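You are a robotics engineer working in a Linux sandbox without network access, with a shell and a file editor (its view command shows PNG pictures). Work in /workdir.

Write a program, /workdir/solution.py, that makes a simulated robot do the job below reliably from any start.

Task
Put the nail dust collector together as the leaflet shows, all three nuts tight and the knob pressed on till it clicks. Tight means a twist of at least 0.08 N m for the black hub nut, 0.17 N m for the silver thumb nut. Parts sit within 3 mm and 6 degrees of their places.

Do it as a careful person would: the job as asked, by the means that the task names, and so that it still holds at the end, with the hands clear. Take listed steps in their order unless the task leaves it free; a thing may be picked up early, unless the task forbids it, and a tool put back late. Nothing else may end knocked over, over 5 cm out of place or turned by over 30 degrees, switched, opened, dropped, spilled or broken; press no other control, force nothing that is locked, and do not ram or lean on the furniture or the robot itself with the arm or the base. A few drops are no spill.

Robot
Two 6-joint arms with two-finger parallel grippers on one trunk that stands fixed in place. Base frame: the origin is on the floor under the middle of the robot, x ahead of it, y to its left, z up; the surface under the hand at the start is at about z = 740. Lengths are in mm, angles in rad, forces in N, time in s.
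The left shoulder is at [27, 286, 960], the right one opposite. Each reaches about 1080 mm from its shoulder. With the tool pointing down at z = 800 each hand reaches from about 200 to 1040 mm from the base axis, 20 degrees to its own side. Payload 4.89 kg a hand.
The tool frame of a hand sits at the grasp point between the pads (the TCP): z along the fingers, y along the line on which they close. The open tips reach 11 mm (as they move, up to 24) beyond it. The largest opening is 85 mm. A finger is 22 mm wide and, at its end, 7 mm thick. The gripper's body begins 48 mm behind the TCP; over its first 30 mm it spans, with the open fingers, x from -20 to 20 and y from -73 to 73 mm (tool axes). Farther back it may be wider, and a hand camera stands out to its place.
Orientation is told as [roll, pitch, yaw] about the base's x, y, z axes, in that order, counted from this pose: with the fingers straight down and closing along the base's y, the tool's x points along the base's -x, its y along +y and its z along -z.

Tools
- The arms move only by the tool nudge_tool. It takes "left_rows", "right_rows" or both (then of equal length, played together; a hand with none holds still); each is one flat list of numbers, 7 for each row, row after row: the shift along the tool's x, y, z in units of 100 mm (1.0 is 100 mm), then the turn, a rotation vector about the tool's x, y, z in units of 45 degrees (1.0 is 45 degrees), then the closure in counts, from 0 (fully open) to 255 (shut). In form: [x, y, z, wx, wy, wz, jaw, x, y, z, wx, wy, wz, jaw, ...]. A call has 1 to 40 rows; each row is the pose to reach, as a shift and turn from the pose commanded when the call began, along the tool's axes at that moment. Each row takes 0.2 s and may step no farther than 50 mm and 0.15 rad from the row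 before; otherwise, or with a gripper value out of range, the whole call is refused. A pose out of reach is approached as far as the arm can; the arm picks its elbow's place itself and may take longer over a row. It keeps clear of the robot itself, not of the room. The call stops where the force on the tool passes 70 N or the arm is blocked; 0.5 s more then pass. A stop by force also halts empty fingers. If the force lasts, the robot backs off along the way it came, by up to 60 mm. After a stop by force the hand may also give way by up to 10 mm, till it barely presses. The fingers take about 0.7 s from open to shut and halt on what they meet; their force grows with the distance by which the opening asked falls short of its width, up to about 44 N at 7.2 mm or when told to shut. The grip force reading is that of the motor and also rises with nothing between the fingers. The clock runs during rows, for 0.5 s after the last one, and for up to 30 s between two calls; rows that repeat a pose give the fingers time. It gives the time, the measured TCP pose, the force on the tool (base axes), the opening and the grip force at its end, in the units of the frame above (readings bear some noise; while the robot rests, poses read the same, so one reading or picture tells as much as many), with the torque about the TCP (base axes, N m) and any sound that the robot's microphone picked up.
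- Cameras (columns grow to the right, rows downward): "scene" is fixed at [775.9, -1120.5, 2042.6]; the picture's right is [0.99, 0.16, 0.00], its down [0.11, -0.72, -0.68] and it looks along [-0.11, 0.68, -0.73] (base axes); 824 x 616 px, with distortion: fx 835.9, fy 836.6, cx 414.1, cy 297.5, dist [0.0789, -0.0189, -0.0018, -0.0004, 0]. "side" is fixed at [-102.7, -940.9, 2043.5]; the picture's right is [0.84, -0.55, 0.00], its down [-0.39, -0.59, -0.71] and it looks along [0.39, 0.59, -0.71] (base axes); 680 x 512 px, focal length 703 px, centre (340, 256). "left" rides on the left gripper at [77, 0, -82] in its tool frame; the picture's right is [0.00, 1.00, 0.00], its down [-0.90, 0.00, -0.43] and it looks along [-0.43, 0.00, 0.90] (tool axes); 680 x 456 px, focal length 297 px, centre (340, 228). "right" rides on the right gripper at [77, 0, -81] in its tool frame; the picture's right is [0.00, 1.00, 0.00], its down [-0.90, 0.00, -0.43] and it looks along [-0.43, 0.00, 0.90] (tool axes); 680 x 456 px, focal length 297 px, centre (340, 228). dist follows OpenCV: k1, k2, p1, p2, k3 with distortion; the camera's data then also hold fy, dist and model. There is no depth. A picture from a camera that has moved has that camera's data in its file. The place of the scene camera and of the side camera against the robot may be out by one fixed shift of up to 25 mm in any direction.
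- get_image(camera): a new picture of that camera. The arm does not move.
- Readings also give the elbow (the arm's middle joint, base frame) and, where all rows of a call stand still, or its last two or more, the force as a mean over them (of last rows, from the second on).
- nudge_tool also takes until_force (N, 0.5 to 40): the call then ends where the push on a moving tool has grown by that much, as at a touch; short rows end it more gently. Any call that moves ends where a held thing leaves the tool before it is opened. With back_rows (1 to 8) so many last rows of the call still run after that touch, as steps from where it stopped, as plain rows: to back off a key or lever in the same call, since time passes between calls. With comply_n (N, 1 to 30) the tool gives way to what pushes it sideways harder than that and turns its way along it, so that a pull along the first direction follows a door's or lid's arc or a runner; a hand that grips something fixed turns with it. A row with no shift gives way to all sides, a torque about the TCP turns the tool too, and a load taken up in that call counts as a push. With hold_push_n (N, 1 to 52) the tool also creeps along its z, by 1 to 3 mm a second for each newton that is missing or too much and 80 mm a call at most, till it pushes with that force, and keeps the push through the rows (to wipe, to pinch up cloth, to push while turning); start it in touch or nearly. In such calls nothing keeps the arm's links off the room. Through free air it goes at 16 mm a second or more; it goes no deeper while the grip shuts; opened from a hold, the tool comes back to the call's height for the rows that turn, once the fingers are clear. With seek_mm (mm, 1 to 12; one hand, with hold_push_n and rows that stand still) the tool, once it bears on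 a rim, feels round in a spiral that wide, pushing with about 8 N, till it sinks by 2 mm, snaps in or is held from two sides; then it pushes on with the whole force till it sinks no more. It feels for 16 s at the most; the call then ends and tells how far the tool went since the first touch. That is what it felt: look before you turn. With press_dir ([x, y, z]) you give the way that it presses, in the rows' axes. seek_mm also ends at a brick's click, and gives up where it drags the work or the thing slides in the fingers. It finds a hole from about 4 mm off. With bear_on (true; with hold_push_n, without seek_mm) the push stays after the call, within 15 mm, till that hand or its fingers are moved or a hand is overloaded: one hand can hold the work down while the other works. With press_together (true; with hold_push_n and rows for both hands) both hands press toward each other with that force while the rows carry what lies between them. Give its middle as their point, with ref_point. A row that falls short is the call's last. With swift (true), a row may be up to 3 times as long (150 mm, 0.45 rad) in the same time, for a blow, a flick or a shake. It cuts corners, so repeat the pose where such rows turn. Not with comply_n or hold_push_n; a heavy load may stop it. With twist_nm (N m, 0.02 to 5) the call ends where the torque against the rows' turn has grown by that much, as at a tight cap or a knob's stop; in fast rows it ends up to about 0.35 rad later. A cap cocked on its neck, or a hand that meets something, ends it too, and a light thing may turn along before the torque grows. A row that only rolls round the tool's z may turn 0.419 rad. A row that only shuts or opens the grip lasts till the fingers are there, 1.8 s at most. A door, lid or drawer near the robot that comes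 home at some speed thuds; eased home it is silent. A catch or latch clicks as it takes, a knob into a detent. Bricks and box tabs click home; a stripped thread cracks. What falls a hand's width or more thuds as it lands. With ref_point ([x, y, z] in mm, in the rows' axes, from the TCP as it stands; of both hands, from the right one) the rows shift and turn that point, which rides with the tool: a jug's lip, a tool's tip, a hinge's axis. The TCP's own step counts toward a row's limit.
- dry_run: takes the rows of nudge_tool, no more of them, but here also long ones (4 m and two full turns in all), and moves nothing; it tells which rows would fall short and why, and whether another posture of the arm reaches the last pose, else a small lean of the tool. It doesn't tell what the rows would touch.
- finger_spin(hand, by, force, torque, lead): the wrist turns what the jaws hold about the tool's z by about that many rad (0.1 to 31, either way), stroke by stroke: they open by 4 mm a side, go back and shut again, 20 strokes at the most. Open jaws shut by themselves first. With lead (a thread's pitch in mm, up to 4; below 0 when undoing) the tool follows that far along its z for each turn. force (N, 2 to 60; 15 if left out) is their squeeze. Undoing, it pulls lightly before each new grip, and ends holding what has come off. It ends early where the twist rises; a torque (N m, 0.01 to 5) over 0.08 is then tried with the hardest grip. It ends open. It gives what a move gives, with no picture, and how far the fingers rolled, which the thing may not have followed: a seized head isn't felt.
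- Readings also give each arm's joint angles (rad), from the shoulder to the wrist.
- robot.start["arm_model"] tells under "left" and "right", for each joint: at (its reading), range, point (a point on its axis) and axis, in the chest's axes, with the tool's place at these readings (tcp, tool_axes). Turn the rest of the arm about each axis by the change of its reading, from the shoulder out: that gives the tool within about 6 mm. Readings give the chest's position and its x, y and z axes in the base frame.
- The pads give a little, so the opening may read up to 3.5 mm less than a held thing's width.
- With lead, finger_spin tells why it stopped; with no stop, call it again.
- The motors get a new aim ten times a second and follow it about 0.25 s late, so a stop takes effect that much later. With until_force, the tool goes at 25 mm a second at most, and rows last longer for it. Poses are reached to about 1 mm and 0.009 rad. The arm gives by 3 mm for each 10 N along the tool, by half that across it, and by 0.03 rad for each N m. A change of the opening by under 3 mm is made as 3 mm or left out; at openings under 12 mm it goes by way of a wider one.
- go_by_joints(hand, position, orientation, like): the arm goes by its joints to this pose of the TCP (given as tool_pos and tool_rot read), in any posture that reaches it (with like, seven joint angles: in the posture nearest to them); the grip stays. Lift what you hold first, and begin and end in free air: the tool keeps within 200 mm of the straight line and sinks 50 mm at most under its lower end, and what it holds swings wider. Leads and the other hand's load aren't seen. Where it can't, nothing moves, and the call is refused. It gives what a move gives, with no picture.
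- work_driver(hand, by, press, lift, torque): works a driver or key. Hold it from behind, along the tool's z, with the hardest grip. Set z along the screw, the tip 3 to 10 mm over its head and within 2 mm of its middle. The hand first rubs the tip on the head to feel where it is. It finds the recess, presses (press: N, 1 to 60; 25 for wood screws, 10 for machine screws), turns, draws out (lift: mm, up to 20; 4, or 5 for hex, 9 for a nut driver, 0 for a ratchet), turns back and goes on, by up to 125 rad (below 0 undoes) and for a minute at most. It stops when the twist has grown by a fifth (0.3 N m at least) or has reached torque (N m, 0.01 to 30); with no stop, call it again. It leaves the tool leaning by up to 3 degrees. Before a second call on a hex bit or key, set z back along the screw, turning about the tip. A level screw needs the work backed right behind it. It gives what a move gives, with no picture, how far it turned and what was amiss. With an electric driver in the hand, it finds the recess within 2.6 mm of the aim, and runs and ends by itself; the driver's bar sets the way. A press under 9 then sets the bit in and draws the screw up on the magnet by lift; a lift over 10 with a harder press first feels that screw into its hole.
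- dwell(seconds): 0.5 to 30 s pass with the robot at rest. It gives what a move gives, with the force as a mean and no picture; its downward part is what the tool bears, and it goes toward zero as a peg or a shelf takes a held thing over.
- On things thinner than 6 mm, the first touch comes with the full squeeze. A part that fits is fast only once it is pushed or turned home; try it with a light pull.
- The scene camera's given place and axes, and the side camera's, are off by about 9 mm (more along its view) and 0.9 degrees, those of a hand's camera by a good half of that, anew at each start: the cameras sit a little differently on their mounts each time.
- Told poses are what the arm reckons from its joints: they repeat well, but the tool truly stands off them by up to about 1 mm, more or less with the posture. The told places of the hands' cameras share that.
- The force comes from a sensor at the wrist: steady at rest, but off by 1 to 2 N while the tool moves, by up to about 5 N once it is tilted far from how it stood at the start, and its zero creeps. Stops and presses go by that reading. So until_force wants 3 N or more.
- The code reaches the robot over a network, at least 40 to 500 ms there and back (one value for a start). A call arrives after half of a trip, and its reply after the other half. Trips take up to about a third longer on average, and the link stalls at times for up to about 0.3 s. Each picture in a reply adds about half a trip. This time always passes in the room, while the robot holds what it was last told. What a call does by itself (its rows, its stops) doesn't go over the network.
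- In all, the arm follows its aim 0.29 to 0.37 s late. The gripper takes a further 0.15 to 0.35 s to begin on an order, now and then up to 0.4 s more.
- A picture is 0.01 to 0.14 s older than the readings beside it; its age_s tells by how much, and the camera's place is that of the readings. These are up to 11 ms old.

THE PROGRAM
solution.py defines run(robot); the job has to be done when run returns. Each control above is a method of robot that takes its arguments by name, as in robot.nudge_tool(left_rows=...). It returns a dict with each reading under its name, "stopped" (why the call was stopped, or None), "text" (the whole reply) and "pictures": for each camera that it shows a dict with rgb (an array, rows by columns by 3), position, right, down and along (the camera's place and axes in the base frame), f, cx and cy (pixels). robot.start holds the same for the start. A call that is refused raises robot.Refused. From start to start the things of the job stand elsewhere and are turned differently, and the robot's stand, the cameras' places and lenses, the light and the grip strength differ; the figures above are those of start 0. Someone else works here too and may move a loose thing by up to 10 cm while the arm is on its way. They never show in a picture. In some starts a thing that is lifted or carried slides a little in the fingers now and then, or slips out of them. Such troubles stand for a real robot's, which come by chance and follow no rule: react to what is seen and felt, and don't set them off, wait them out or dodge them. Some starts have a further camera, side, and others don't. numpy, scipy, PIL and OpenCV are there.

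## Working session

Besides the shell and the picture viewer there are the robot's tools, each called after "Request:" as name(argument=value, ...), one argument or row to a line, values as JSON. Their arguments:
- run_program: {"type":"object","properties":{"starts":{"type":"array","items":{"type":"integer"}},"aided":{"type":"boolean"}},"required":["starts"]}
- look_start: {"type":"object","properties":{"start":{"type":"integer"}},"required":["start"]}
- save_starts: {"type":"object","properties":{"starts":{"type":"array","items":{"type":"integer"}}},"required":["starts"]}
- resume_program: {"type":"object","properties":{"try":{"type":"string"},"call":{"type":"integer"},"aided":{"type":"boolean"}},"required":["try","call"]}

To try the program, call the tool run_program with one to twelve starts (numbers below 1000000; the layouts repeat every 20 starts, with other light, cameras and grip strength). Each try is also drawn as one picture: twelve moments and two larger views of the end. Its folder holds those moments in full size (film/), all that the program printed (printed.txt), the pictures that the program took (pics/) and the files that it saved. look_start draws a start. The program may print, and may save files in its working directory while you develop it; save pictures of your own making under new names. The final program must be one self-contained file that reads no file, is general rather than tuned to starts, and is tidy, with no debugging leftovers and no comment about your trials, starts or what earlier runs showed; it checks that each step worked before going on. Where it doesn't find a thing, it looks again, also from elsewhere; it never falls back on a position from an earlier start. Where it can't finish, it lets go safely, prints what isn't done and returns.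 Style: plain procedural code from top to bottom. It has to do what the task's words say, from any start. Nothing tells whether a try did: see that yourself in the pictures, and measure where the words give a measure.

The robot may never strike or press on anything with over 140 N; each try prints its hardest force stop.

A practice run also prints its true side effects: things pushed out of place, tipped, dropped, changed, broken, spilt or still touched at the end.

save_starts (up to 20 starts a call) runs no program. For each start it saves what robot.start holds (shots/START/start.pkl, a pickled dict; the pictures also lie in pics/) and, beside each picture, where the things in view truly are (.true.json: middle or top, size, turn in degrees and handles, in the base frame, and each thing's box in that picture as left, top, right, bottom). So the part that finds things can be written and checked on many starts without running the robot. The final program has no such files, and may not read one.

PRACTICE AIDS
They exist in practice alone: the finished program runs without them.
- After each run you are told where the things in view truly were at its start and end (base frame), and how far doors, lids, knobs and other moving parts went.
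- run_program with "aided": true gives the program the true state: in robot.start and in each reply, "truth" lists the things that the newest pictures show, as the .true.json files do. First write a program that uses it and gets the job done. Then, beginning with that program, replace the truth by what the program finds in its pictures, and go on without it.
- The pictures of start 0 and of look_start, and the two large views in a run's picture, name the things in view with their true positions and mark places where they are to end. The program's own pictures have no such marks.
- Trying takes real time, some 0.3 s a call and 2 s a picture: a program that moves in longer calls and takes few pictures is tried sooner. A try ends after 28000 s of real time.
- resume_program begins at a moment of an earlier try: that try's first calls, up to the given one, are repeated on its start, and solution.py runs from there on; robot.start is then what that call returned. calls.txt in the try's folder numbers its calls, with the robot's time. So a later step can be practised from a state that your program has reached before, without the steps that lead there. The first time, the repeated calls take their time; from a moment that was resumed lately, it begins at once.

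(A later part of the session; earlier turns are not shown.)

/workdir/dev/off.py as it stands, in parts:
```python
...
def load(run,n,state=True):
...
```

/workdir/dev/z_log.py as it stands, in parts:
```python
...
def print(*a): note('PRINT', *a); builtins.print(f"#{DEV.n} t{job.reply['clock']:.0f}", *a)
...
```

```bash
cd /workdir && cmp solution.py dev/cand_022.py && cmp solution.py runs/022_start240/solution.py && echo "solution.py is the version that ran" ; awk '$2>560 && $2<1010' runs/022_start240/calls.txt | awk '{printf "%s@%s%s ", $1, $2, ($4=="get_image"?"*":"")} END {print ""}'; ls runs/022_start240/film | head -20
```

```text
solution.py is the version that ran
235@560.7 236@561.8 237@562.9 238@564.0 239@565.0 240@566.1 241@567.6 242@569.2 243@570.3 244@572.2 245@572.4* 246@576.7 247@576.9* 248@581.3 249@581.5* 250@585.0 251@585.3* 252@589.5 253@589.7* 254@595.7 255@600.4 256@602.0 257@602.1* 258@603.8 259@605.5 260@609.7 261@609.9* 262@611.6 263@613.3 264@613.5* 265@615.1 266@615.3* 267@617.1 268@617.2* 269@618.7 270@620.3 271@620.5* 272@621.9 273@623.4 274@623.6* 275@625.0 276@626.6 277@626.8* 278@628.3 279@629.9 280@630.1* 281@631.7 282@633.2 283@634.3 284@638.0 285@639.5 286@640.7 287@641.8 288@646.8 289@649.6 290@649.8* 291@653.4 292@653.6* 293@657.7 294@658.0* 295@689.5 296@689.8* 297@694.1 298@694.3* 299@698.7 300@698.9* 301@703.7 302@703.9* 303@711.0 304@712.8 305@714.3 306@714.5* 307@716.1 308@717.2 309@720.5 310@721.6 311@726.9 312@728.4 313@729.6 314@731.1 315@734.2 316@734.4* 317@737.9 318@738.1* 319@742.3 320@742.5* 321@761.2 322@761.4* 323@765.6 324@765.9* 325@770.0 326@770.3* 327@775.1 328@775.3* 329@783.0 330@788.2 331@789.9 332@790.1* 333@791.7 334@793.4 335@797.2 336@798.2 337@803.8 338@805.3 339@806.7 340@808.1 341@811.2 342@811.4* 343@814.8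 344@815.0* 345@819.2 346@819.4* 347@841.0 348@841.2* 349@846.0 350@846.1* 351@853.8 352@858.7 353@860.6 354@860.8* 355@862.4 356@864.1 357@867.8 358@868.9 359@874.5 360@876.1 361@877.4 362@878.9 363@882.0 364@882.2* 365@885.9 366@886.1* 367@890.3 368@890.4* 369@912.1 370@917.0 371@918.7 372@918.9* 373@920.6 374@922.3 375@925.4 376@925.6* 377@927.4 378@929.1 379@930.4 380@931.5 381@935.2 382@939.5 383@944.3 384@947.8 385@952.9 386@956.4 387@961.3 388@964.9 389@970.0 390@973.0 391@978.1 392@982.2 393@987.5 394@991.1 395@996.1 396@1000.6 397@1005.7 398@1009.0 
00_0s.png
01_45s.png
02_88s.png
03_121s.png
04_179s.png
05_259s.png
06_363s.png
07_507s.png
08_727s.png
09_854s.png
10_1012s.png
11_1156s.png
```

View /workdir/runs/022_start240/film.png

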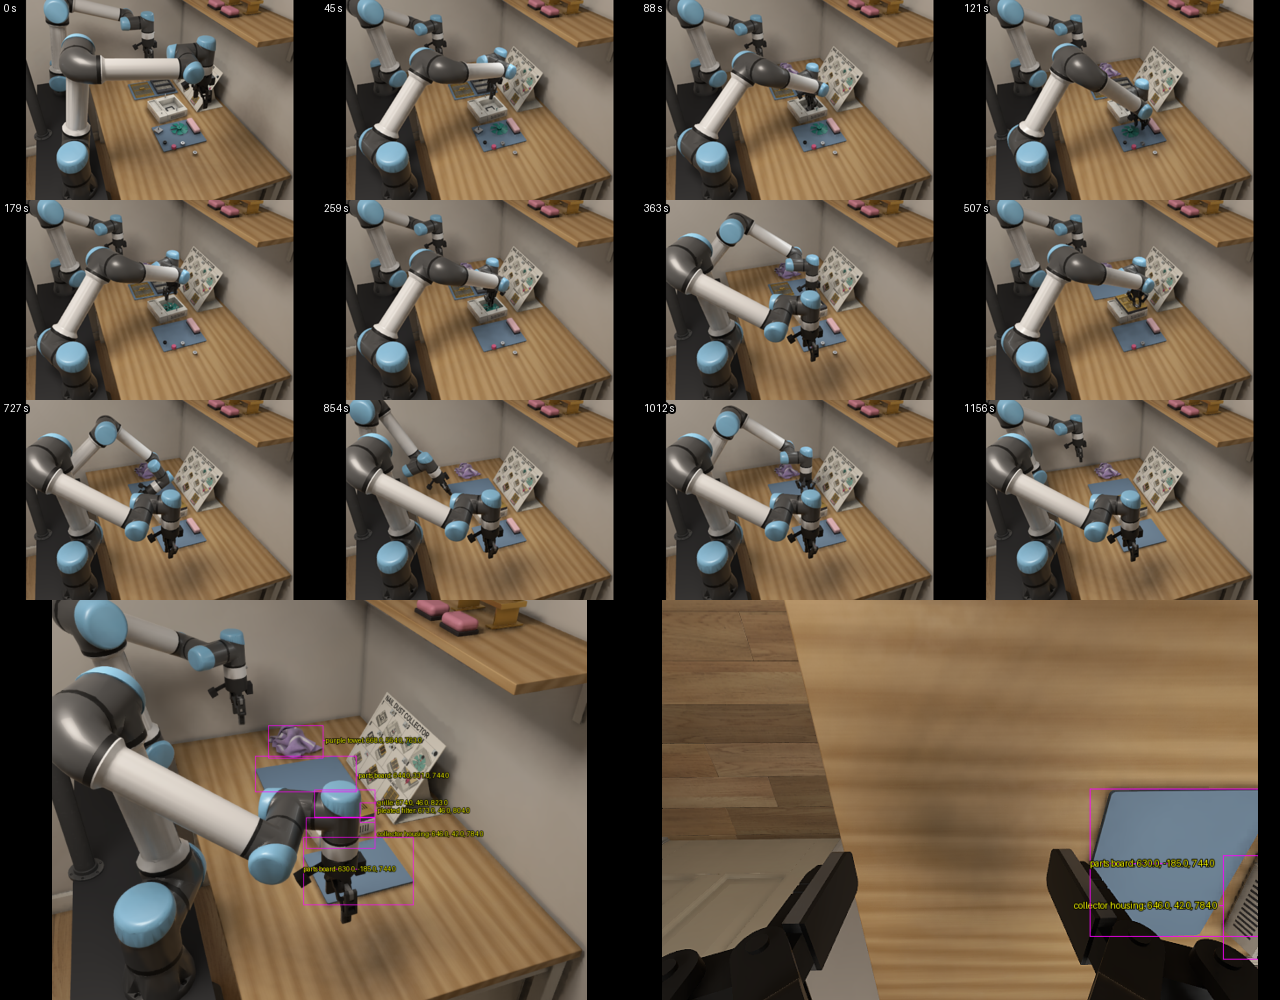

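```bash
cd /workdir && cmp solution.py dev/cand_022.py && echo same && wc -l solution.py && ls runs | tail -14 && cat runs/022_start240/printed.txt && ls runs/022_start240 && ls runs/022_start240/pics | wc -l
```

```text
same
1852 solution.py
021_start222
021_start223
022_start224
022_start225
022_start226
022_start227
022_start228
022_start229
022_start230
022_start231
022_start235
022_start238
022_start240
022_start241
motor: fitted
fan: the fingers shut to 0.0 mm
fan: fitted
hub nut: fitted
filter: fitted
grille: fitted
thumb nut: fitted
thumb nut: the thumb nut is not on its thread
thumb nut: fitted
knob: fitted
pad: fitted
The dust collector is put together.
calls.txt
film
film.png
pics
printed.txt
solution.py
250
```

```bash
cd /workdir && sed -n 235,330p runs/022_start240/calls.txt | cut -c1-260; cat dev/offcal.py | head -80
```

```text
235 560.7 s nudge_tool
236 561.8 s nudge_tool
237 562.9 s nudge_tool
238 564.0 s nudge_tool
239 565.0 s nudge_tool
240 566.1 s nudge_tool
241 567.6 s nudge_tool
242 569.2 s nudge_tool
243 570.3 s nudge_tool
244 572.2 s nudge_tool
245 572.4 s get_image
246 576.7 s nudge_tool
247 576.9 s get_image
248 581.3 s nudge_tool
249 581.5 s get_image
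250 585.0 s nudge_tool
251 585.3 s get_image
252 589.5 s nudge_tool
253 589.7 s get_image
254 595.7 s nudge_tool
255 600.4 s nudge_tool
256 602.0 s nudge_tool
257 602.1 s get_image
258 603.8 s nudge_tool
259 605.5 s nudge_tool
260 609.7 s nudge_tool
261 609.9 s get_image
262 611.6 s nudge_tool
263 613.3 s nudge_tool
264 613.5 s get_image
265 615.1 s nudge_tool
266 615.3 s get_image
267 617.1 s nudge_tool
268 617.2 s get_image
269 618.7 s nudge_tool
270 620.3 s nudge_tool
271 620.5 s get_image
272 621.9 s nudge_tool
273 623.4 s nudge_tool
274 623.6 s get_image
275 625.0 s nudge_tool
276 626.6 s nudge_tool
277 626.8 s get_image
278 628.3 s nudge_tool
279 629.9 s nudge_tool
280 630.1 s get_image
281 631.7 s nudge_tool
282 633.2 s nudge_tool
283 634.3 s nudge_tool
284 638.0 s nudge_tool
285 639.5 s nudge_tool
286 640.7 s nudge_tool
287 641.8 s nudge_tool
288 646.8 s nudge_tool
289 649.6 s nudge_tool
290 649.8 s get_image
291 653.4 s nudge_tool
292 653.6 s get_image
293 657.7 s nudge_tool
294 658.0 s get_image
295 689.5 s nudge_tool
296 689.8 s get_image
297 694.1 s nudge_tool
298 694.3 s get_image
299 698.7 s nudge_tool
300 698.9 s get_image
301 703.7 s nudge_tool
302 703.9 s get_image
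303 711.0 s nudge_tool
304 712.8 s nudge_tool
305 714.3 s nudge_tool
306 714.5 s get_image
307 716.1 s nudge_tool
308 717.2 s nudge_tool
309 720.5 s nudge_tool
310 721.6 s nudge_tool
311 726.9 s nudge_tool
312 728.4 s nudge_tool
313 729.6 s nudge_tool
314 731.1 s nudge_tool
315 734.2 s nudge_tool
316 734.4 s get_image
317 737.9 s nudge_tool
318 738.1 s get_image
319 742.3 s nudge_tool
320 742.5 s get_image
321 761.2 s nudge_tool
322 761.4 s get_image
323 765.6 s nudge_tool
324 765.9 s get_image
325 770.0 s nudge_tool
326 770.3 s get_image
327 775.1 s nudge_tool
328 775.3 s get_image
329 783.0 s nudge_tool
330 788.2 s nudge_tool
# offline state for a run of the clean build: replays its first pictures through prepare()
exec(open('/workdir/dev/off.py').read())
def pic(run,n,gap=85.3):
    f=glob.glob(f'{rundir(run)}/pics/{n:03d}_[lr]*.png')[0]; hand=f.split('_')[-1][:-4]
    shot=json.load(open(f[:-4]+'.json')); shot['rgb']=cv2.imread(f)[:,:,::-1]
    v=make_view(hand,shot,gap); v.raw=shot['rgb']; v.n=n; return v
def picnums(run): return [int(os.path.basename(f)[:3]) for f in sorted(glob.glob(f'{rundir(run)}/pics/*_[lr]*.png')) if os.path.basename(f)[:3]!='000']
def offprepare(run):
    global look_from,call_on,told_pose
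    reset(); ns=iter(picnums(run)); last=[]
    def look_from(hand,tool): last.append(pic(run,next(ns))); assert last[-1].hand==hand; return last[-1]
    def call_on(hand): pass
    def told_pose(hand): return last[-1].told@inverse(pose(CAMERA_PLACE,CAMERA_AXES))
    prepare()
```

```bash
cd /workdir && python3 - <<'E'
import glob,os
L=[l.split() for l in open('runs/022_start240/calls.txt')]
k=0;m={}
for l in L:
    if l[-1]=='get_image' or 'get_image' in l:
        k+=1; m[k]=(l[0],l[1])
fs=sorted(glob.glob('runs/022_start240/pics/*.png'))
print(len(fs),k)
for f in fs:
    n=int(os.path.basename(f)[:3])
    if n in m and 200<int(m[n][0])<420: print(os.path.basename(f),m[n])
E
grep -n "^def " solution.py | wc -l; grep -n "not on its thread" -B70 -A25 solution.py | sed -n 1,200p
```

```text
125 121
060_right.png ('201', '444.9')
062_right.png ('209', '463.9')
065_right.png ('249', '581.5')
067_right.png ('253', '589.7')
070_right.png ('264', '613.5')
080_right.png ('296', '689.8')
082_right.png ('300', '698.9')
085_right.png ('316', '734.4')
087_right.png ('320', '742.5')
089_right.png ('324', '765.9')
094_right.png ('344', '815.0')
099_right.png ('364', '882.2')
101_right.png ('368', '890.4')
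177
1605-    """Carries the held part to its seat and lowers it till it is in; after a miss it tries close by."""
1606-    held = job.held
1607-    hand, arm = held.hand, arms[held.hand]
1608-    hover(seat, CLEAR + 2, 25)
1609-    if seat.entry < RIM:
1610-        hover(seat, seat.entry + 12, 15)
1611-    for x, y in RETRIES:
1612-        above = placing_pose(seat, held.seat, seat.entry + 3)
1613-        above = shifted(above, turn(UP * yaw_of(above)) @ [x, y, 0])
1614-        move(hand, at_height(arm.aim, max(arm.aim[2, 3], above[2, 3])), above, step=8)
1615-        for force in (5, 10, 15):
1616-            lower(hand, tool_pose(hand)[2, 3] - way_left(seat) - 5.5, force, 3.0)
1617-            if not still_held():
1618-                raise Slipped
1619-            if not -4.5 < way_left(seat) < seat.short:
1620-                follow_held(look(hand))
1621-            if -4.5 < way_left(seat) < seat.short:
1622-                return
1623-            if not 0 < way_left(seat) < seat.entry - seat.rest - 1.3:
1624-                break
1625-    raise Blocked
1626-
1627-
1628-def wrist(hand, steps, **options):
1629-    """Runs rows of a sink (mm), a roll (rad) and a gap, counted from the first pose.  Tells if a twist ended it."""
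1630-    arm = arms[hand]
1631-    rows = [float(x) for sink, roll, gap in steps for x in (0, 0, sink / 100, 0, 0, roll / (np.pi / 4), counts(gap))]
1632-    sink, roll, arm.gap = steps[-1]
1633-    arm.aim = arm.aim @ flat((0, 0, sink), roll)
1634-    stopped = send("nudge_tool", **{f"{hand}_rows": rows}, **options)["stopped"]
1635-    if stopped:
1636-        reset_aim(hand)
1637-        if "torque grew" not in stopped:
1638-            raise Trouble(stopped)
1639-    return bool(stopped)
1640-
1641-
1642-def rolls(hand, yaw, step):
1643-    angle = yaw_of(arms[hand].aim) - yaw
1644-    count = int(abs(angle) / step) + 1
1645-    return [angle * (k + 1) / count for k in range(count)]
1646-
1647-
1648-def grip_again(hand, part, sink, yaw, gap):
1649-    """Opens, follows the nut down, turns back to this heading and shuts to this gap."""
1650-    wide, angles = part.width + 9, rolls(hand, yaw, 0.41)
1651-    wrist(hand, [(0, 0, wide), *[(sink, angle, wide) for angle in (0, *angles, angles[-1])], (sink, angles[-1], gap)])
1652-
1653-
1654-def tighten(hand, seat):
1655-    """Turns the nut on in small steps while reading the twist.  Tells whether it is tight."""
1656-    grip_again(hand, seat.part, 0, 1.0, seat.part.width + 9)
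1657-    zero, most = reading(hand, "wrist_torque")[2], 0.0
1658-    set_gap(hand, SHUT)
1659-    for count in range(36):
1660-        wrist(hand, [(0, 0.06, SHUT)])
1661-        most = max(most, reading(hand, "wrist_torque")[2] - zero)
1662-        if most > seat.torque or (count > 4 and most < 0.06):
1663-            break
1664-    return most > seat.torque
1665-
1666-
1667-def screw(hand, seat, height):
1668-    """Runs the nut down its thread from this height, stroke by stroke, and tightens it.  The pitch is 1 mm."""
1669-    part, turns, sink = seat.part, seat.rest - height, 0.0
1670-    set_gap(hand, part.width + 9)
1671-    move(hand, grip_pose(part, flat(seat_pose(seat, height)[:3, 3], yaw_of(arms[hand].aim))), step=3)
1672-    for _ in range(16):
1673-        grip_again(hand, part, sink, SWING, part.width - 3)
1674-        if reading(hand, "finger_gap") < part.width - 2.2:
1675:            raise Trouble(f"the {part.name} is not on its thread")
1676-        angles = rolls(hand, -SWING, 0.41 if turns < 4.6 else 0.25)
1677-        stopped = wrist(hand, [(0, angle, arms[hand].gap) for angle in angles], twist_nm=0.1)
1678-        stroke = (SWING - yaw_of(arms[hand].aim)) / (2 * np.pi)
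1679-        turns += stroke
1680-        sink = stroke if turns < seat.rest - seat.place[2] + 0.5 else 0.0
1681-        if stopped and tighten(hand, seat):
1682-            return
1683-    raise Trouble(f"the {part.name} did not get tight")
1684-
1685-
1686-def press_home(hand, seat):
1687-    """Presses on the knob with the shut finger tips till it clicks, yielding to what pushes sideways."""
1688-    arm = arms[hand]
1689-    set_gap(hand, KNOB.width + 9)
1690-    top = pose(apply(seat_pose(seat, seat.rest), (0, 0, KNOB.top + tip_depth(0))), arm.aim[:3, :3])
1691-    move(hand, at_height(arm.aim, top[2, 3] + 6), shifted(top, UP * 6), step=8)
1692-    set_gap(hand, SHUT)
1693-    zero, push = reading(hand, "ft_force"), np.zeros(3)
1694-    lower(hand, top[2, 3] - 4, 4, 3.0)
1695-    for _ in range(20):
1696-        if "snap" in job.heard or push[2] > 50:
1697-            break
1698-        move(hand, shifted(arm.aim, [0.15 * push[0], 0.15 * push[1], -2.5]))
1699-        push = reading(hand, "ft_force") - zero
1700-    move(hand, shifted(top, UP * 10), step=5)
```

```bash
cd /workdir && ls runs/022_start240/pics/*.png | xargs -n1 basename | tr '\n' ' '; echo; grep -c get_image runs/022_start240/calls.txt; tail -3 runs/022_start240/calls.txt; cat runs/022_start240/pics/070_right.json; sed -n 1700,1852p solution.py
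```

```text
000_left.png 000_right.png 000_scene.png 000_side.png 003_left.png 007_right.png 011_left.png 014_left.png 016_left.png 019_left.png 023_right.png 025_right.png 028_right.png 030_right.png 033_right.png 035_right.png 038_right.png 044_right.png 049_right.png 051_right.png 060_right.png 062_right.png 065_right.png 067_right.png 070_right.png 080_right.png 082_right.png 085_right.png 087_right.png 089_right.png 094_right.png 099_right.png 101_right.png 109_right.png 112_right.png 114_right.png 116_right.png 119_right.png 124_right.png 128_right.png 131_right.png 168_right.png 170_right.png 173_left.png 176_left.png 178_left.png 180_left.png 182_left.png 187_left.png 191_left.png 199_left.png 201_left.png 203_left.png 206_left.png 208_left.png 210_left.png 212_left.png 217_left.png 221_left.png 228_left.png 231_left.png 234_right.png 236_right.png 238_right.png 243_right.png 247_right.png 287_right.png 289_right.png 291_right.png 293_right.png 295_right.png 300_right.png 304_right.png 307_right.png 309_right.png 311_right.png 314_right.png 317_right.png 320_right.png 323_right.png 334_left.png 336_left.png 338_left.png 341_left.png 343_left.png 345_left.png 347_left.png 351_left.png 362_left.png 364_left.png 366_left.png 368_left.png 371_left.png 373_left.png 375_left.png 379_left.png 390_left.png 392_left.png 394_left.png 396_left.png 398_left.png 403_left.png 413_left.png 415_left.png 417_left.png 422_left.png 426_left.png 460_left.png 462_left.png 465_right.png 467_right.png 469_right.png 473_right.png 477_right.png 494_right.png 496_right.png 498_right.png 500_right.png 502_right.png 504_right.png 506_right.png 512_right.png 517_right.png 524_right.png 526_right.png 
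121
471 1151.0 s nudge_tool
472 1151.2 s get_image
473 1156.0 s nudge_tool
{"position": [609.2, -85.9, 937.5], "right": [0.8426, 0.5387, 0.0], "down": [0.4857, -0.7596, 0.4325], "along": [0.233, -0.3644, -0.9017], "f": 297.3, "cx": 340.0, "cy": 228.0, "age_s": 0.094}    move(hand, shifted(top, UP * 10), step=5)
    if "snap" not in job.heard and push[2] < 50:
        raise Trouble("the knob did not click")


def on_seat(seat, frame, highest):
    """Whether a part at this pose is in its seat, its underside no higher than given."""
    part = seat.part
    local = inverse(seat_pose(seat)) @ frame
    turned = abs(wrap(yaw_of(local), part.period)) if part.period else 0.0
    return (np.hypot(*local[:2, 3]) < 2.8 and -3.5 < local[2, 3] < highest - seat.place[2] + 3
            and tilt_of(local) < max(0.09, slack(part)) and turned < 0.09)


def confirm(hand, seat):
    """Looks whether the part sits as it should."""
    part = seat.part
    views = look_down_on(hand, seat_pose(seat)[:3, 3])
    job.taken.append(seat)
    try:
        offset = UP * (follow_housing(views)[2, 3] - job.table)
    finally:
        job.taken.pop()
    lean = 1e-3 if part is PAD else 0.03
    frame, support = fit(part.edges, shifted(seat_pose(seat), offset), views,
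                         (3, 3, 3, lean, lean, 0.05), (5, 4, 3, 2, 1.5, 1.5))
    if support * tinted(part, frame, views) ** 2 < 0.44 or not on_seat(seat, shifted(frame, -offset), seat.place[2]):
        raise Trouble(f"the {part.name} is not seen in its place")
    if part in (MOTOR, FAN):
        job.shaft = (inverse(job.housing) @ frame)[:3, 3] * [1, 1, 0]


def try_to_fit(part, seats):
    """One go at a step.  Gives the seat once the part is fitted there, or None if it was only stood elsewhere."""
    hand, frame, views = find(WHOLE_FAN if part is FAN else part, seats)
    felt_home, job.felt_home = job.felt_home, None
    if felt_home and on_seat(felt_home, frame, felt_home.place[2]):
        return felt_home
    in_reach = reachable(hand, seats)
    seat = next((seat for seat in in_reach if on_seat(seat, frame, seat.rest)), None)
    if seat is None:
        job.heard, job.left_at = "", frame
        beside_fan = part is HUB_NUT and fitted("fan") and over_open_well(frame[:3, 3])
        if beside_fan and (job.misses or frame[2, 3] < job.table + 23):
            raise Lost("the hub nut lies in the well, beside the fan")
        if part in BULKY and in_reach and not over_housing(part, frame):
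            # These parts hide the housing from the hand that holds them, so it is measured beforehand.
            follow_housing(look_down_on(hand, seat_pose(in_reach[0])[:3, 3]))
        take(hand, part, frame, views)
        if not job.held.final or not in_reach:
            room = room_on_table([hand] if in_reach else list(arms))
            if room is None:
                raise Trouble("no room was found to stand it")
            put_down(room, job.held.width + PLAY)
            return None
        seat = in_reach[0]
        insert(seat)
        job.held, job.left_at, height = None, seat_pose(seat), seat.rest
    elif seat.torque or part is KNOB:
        height = np.clip(frame[2, 3] - job.table, seat.place[2], seat.rest)
        go_down_to(hand, placing_pose(seat, inverse(grip_pose(part, np.eye(4))), height), part, part.width + 10)
    if seat.torque:
        screw(hand, seat, height)
    if part is KNOB:
        press_home(hand, seat)
    let_go(hand, part.width + (5 if part is PAD else 10))
    job.felt_home = seat
    confirm(hand, seat)
    return seat


def keep_trying(part, seats, last=None):
    """Has fresh goes after each slip or miss, till the part is fitted or, with no seats given, stands on the table."""
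    job.left_at, job.felt_home, job.misses, job.dead_ends = last, None, [], []
    reason = "it would not stand upright"
    for _ in range(14):
        try:
            seat = try_to_fit(part, seats)
        except Lost:
            raise
        except (Trouble, job.robot.Refused) as trouble:
            print(f"{part.name}: {trouble}")
            reason = trouble
            recover()
            if isinstance(trouble, HousingMoved):
                find_housing()
            if isinstance(trouble, Blocked) and part in (FAN, HUB_NUT):
                refit_last()
            continue
        if seat:
            job.taken.append(seat)
            print(f"{part.name}: fitted")
        if seat or not seats:
            return job.left_at
    raise Trouble(f"the {part.name} could not be fitted: {reason}")


def refit_last():
    """Looks at the part fitted last, and fits it anew if it has been pushed out of its seat."""
    waiting, seat = job.left_at, job.taken.pop()
    keep_trying(seat.part, [seat], seat_pose(seat))
    job.left_at, job.felt_home = waiting, None


def clear_well():
    """Lifts the fan off, takes the hub nut out of the well, and puts the fan on again.  Gives the nut's pose."""
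    nut, seat = job.left_at, job.taken.pop()
    fan = keep_trying(FAN, [], seat_pose(seat))
    job.surveys = {}
    for viewpoint in VIEWPOINTS[:2]:
        survey(*viewpoint)
    nut = keep_trying(HUB_NUT, [], nut)
    refit_last()
    keep_trying(FAN, [seat], fan)
    return nut


def fit_part(seats):
    """Does one step of the leaflet."""
    seats = [seat for seat in seats if not any(seat is other for other in job.taken)]
    try:
        keep_trying(seats[0].part, seats)
    except Lost as trouble:
        if seats[0].part is not HUB_NUT or job.left_at is None:
            raise
        print(f"hub nut: {trouble}")
        keep_trying(HUB_NUT, seats, clear_well())


def run(robot):
    job.robot, job.reply, job.heard = robot, robot.start, ""
    job.table, job.housing, job.shaft = 740.0, None, np.zeros(3)
    job.surveys, job.taken, job.emptied = {}, [], []
    job.held = job.left_at = None
    for hand, side in (("left", 1), ("right", -1)):
        shoulder = np.add(robot.start["chest position"], robot.start["arm_model"][hand]["point"][0])
        arms[hand] = Record(side=side, shoulder=shoulder, gap=OPEN, parked=False, balance=None,
                            bias=np.zeros(3), mount=np.eye(4), camera_place=CAMERA_PLACE)
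        reset_aim(hand)
    try:
        prepare()
        for seats in STEPS:
            fit_part(seats)
        print("The dust collector is put together.")
    except (Trouble, robot.Refused) as trouble:
        print(f"Stopped: {trouble}.  Not done: " + ", ".join(seats[0].part.name for seats in STEPS[len(job.taken):]))
    try:
        recover()
        for hand in arms:
            if not arms[hand].parked:
                park(hand)
    except (Trouble, robot.Refused) as trouble:
        print(f"The hands could not be taken clear: {trouble}")
```

```bash
cd /workdir && python3 - <<'E'
import glob,os,json,cv2,numpy as np
L=[l.split() for l in open('runs/022_start240/calls.txt')]
g=[(l[0],l[1]) for l in L if 'get_image' in l]
fs=[f for f in sorted(glob.glob('runs/022_start240/pics/*.png')) if not os.path.basename(f).startswith('000')]
sel=[]
for f,c in zip(fs,g):
    if 240<int(c[0])<420:
        j=json.load(open(f[:-4]+'.json'))
        print(os.path.basename(f),c,j['position'])
        sel.append((f,c))
def sheet(items,name):
    ims=[]
    for f,c in items:
        im=cv2.imread(f); cv2.putText(im,f"{os.path.basename(f)} call {c[0]} t={c[1]}",(5,20),0,0.6,(0,0,255),2); ims.append(im)
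    while len(ims)%3: ims.append(np.zeros_like(ims[0]))
    cv2.imwrite(name,np.vstack([np.hstack(ims[i:i+3]) for i in range(0,len(ims),3)]))
sheet(sel[4:13],'/tmp/s1.png'); sheet(sel[13:22],'/tmp/s2.png'); sheet(sel[22:31],'/tmp/s3.png')
E
```

```text
287_right.png ('245', '572.4') [641.1, -99.9, 937.0]
289_right.png ('247', '576.9') [639.4, 32.1, 937.3]
291_right.png ('249', '581.5') [489.7, -277.2, 974.5]
293_right.png ('251', '585.3') [579.2, -339.1, 937.5]
295_right.png ('253', '589.7') [579.3, -209.4, 937.5]
300_right.png ('257', '602.1') [540.7, -272.9, 857.9]
304_right.png ('261', '609.9') [588.0, 122.4, 955.6]
307_right.png ('264', '613.5') [589.4, 121.9, 936.6]
309_right.png ('266', '615.3') [589.3, 122.0, 936.6]
311_right.png ('268', '617.2') [589.2, 121.9, 936.4]
314_right.png ('271', '620.5') [589.9, 121.6, 936.9]
317_right.png ('274', '623.6') [590.1, 122.5, 937.7]
320_right.png ('277', '626.8') [589.5, 123.0, 937.4]
323_right.png ('280', '630.1') [589.0, 121.8, 936.1]
334_left.png ('290', '649.8') [536.5, 121.6, 972.4]
336_left.png ('292', '653.6') [625.1, 57.6, 936.9]
338_left.png ('294', '658.0') [624.5, 187.0, 937.4]
341_left.png ('296', '689.8') [575.2, 170.4, 937.7]
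343_left.png ('298', '694.3') [575.5, 41.2, 937.7]
345_left.png ('300', '698.9') [578.5, 7.2, 940.2]
347_left.png ('302', '703.9') [578.5, 204.9, 940.1]
351_left.png ('306', '714.5') [540.2, 107.1, 926.8]
362_left.png ('316', '734.4') [334.9, 172.3, 974.6]
364_left.png ('318', '738.1') [423.2, 237.2, 938.2]
366_left.png ('320', '742.5') [422.6, 108.3, 938.2]
368_left.png ('322', '761.4') [402.5, 106.3, 938.0]
371_left.png ('324', '765.9') [401.7, 235.7, 937.9]
373_left.png ('326', '770.3') [386.7, 316.5, 917.1]
375_left.png ('328', '775.3') [387.0, 23.7, 917.0]
379_left.png ('332', '790.1') [331.9, 145.8, 805.0]
390_left.png ('342', '811.4') [320.2, 171.8, 973.8]
392_left.png ('344', '815.0') [407.8, 107.8, 937.8]
394_left.png ('346', '819.4') [407.8, 237.8, 937.8]
396_left.png ('348', '841.2') [386.0, 315.6, 917.9]
398_left.png ('350', '846.1') [386.4, 30.2, 917.5]
403_left.png ('354', '860.8') [326.0, 172.6, 807.4]
413_left.png ('364', '882.2') [313.5, 171.8, 974.2]
415_left.png ('366', '886.1') [400.7, 106.9, 937.1]
417_left.png ('368', '890.4') [400.7, 237.1, 937.4]
422_left.png ('372', '918.9') [365.8, 173.2, 850.3]
426_left.png ('376', '925.6') [588.3, 121.8, 955.7]
460_left.png ('408', '1023.4') [625.3, 56.7, 938.4]
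462_left.png ('410', '1027.8') [622.6, 188.3, 937.0]
465_right.png ('413', '1035.2') [432.8, -284.2, 974.1]
467_right.png ('415', '1039.0') [522.6, -217.8, 937.4]
469_right.png ('417', '1043.4') [522.3, -346.7, 937.7]
```

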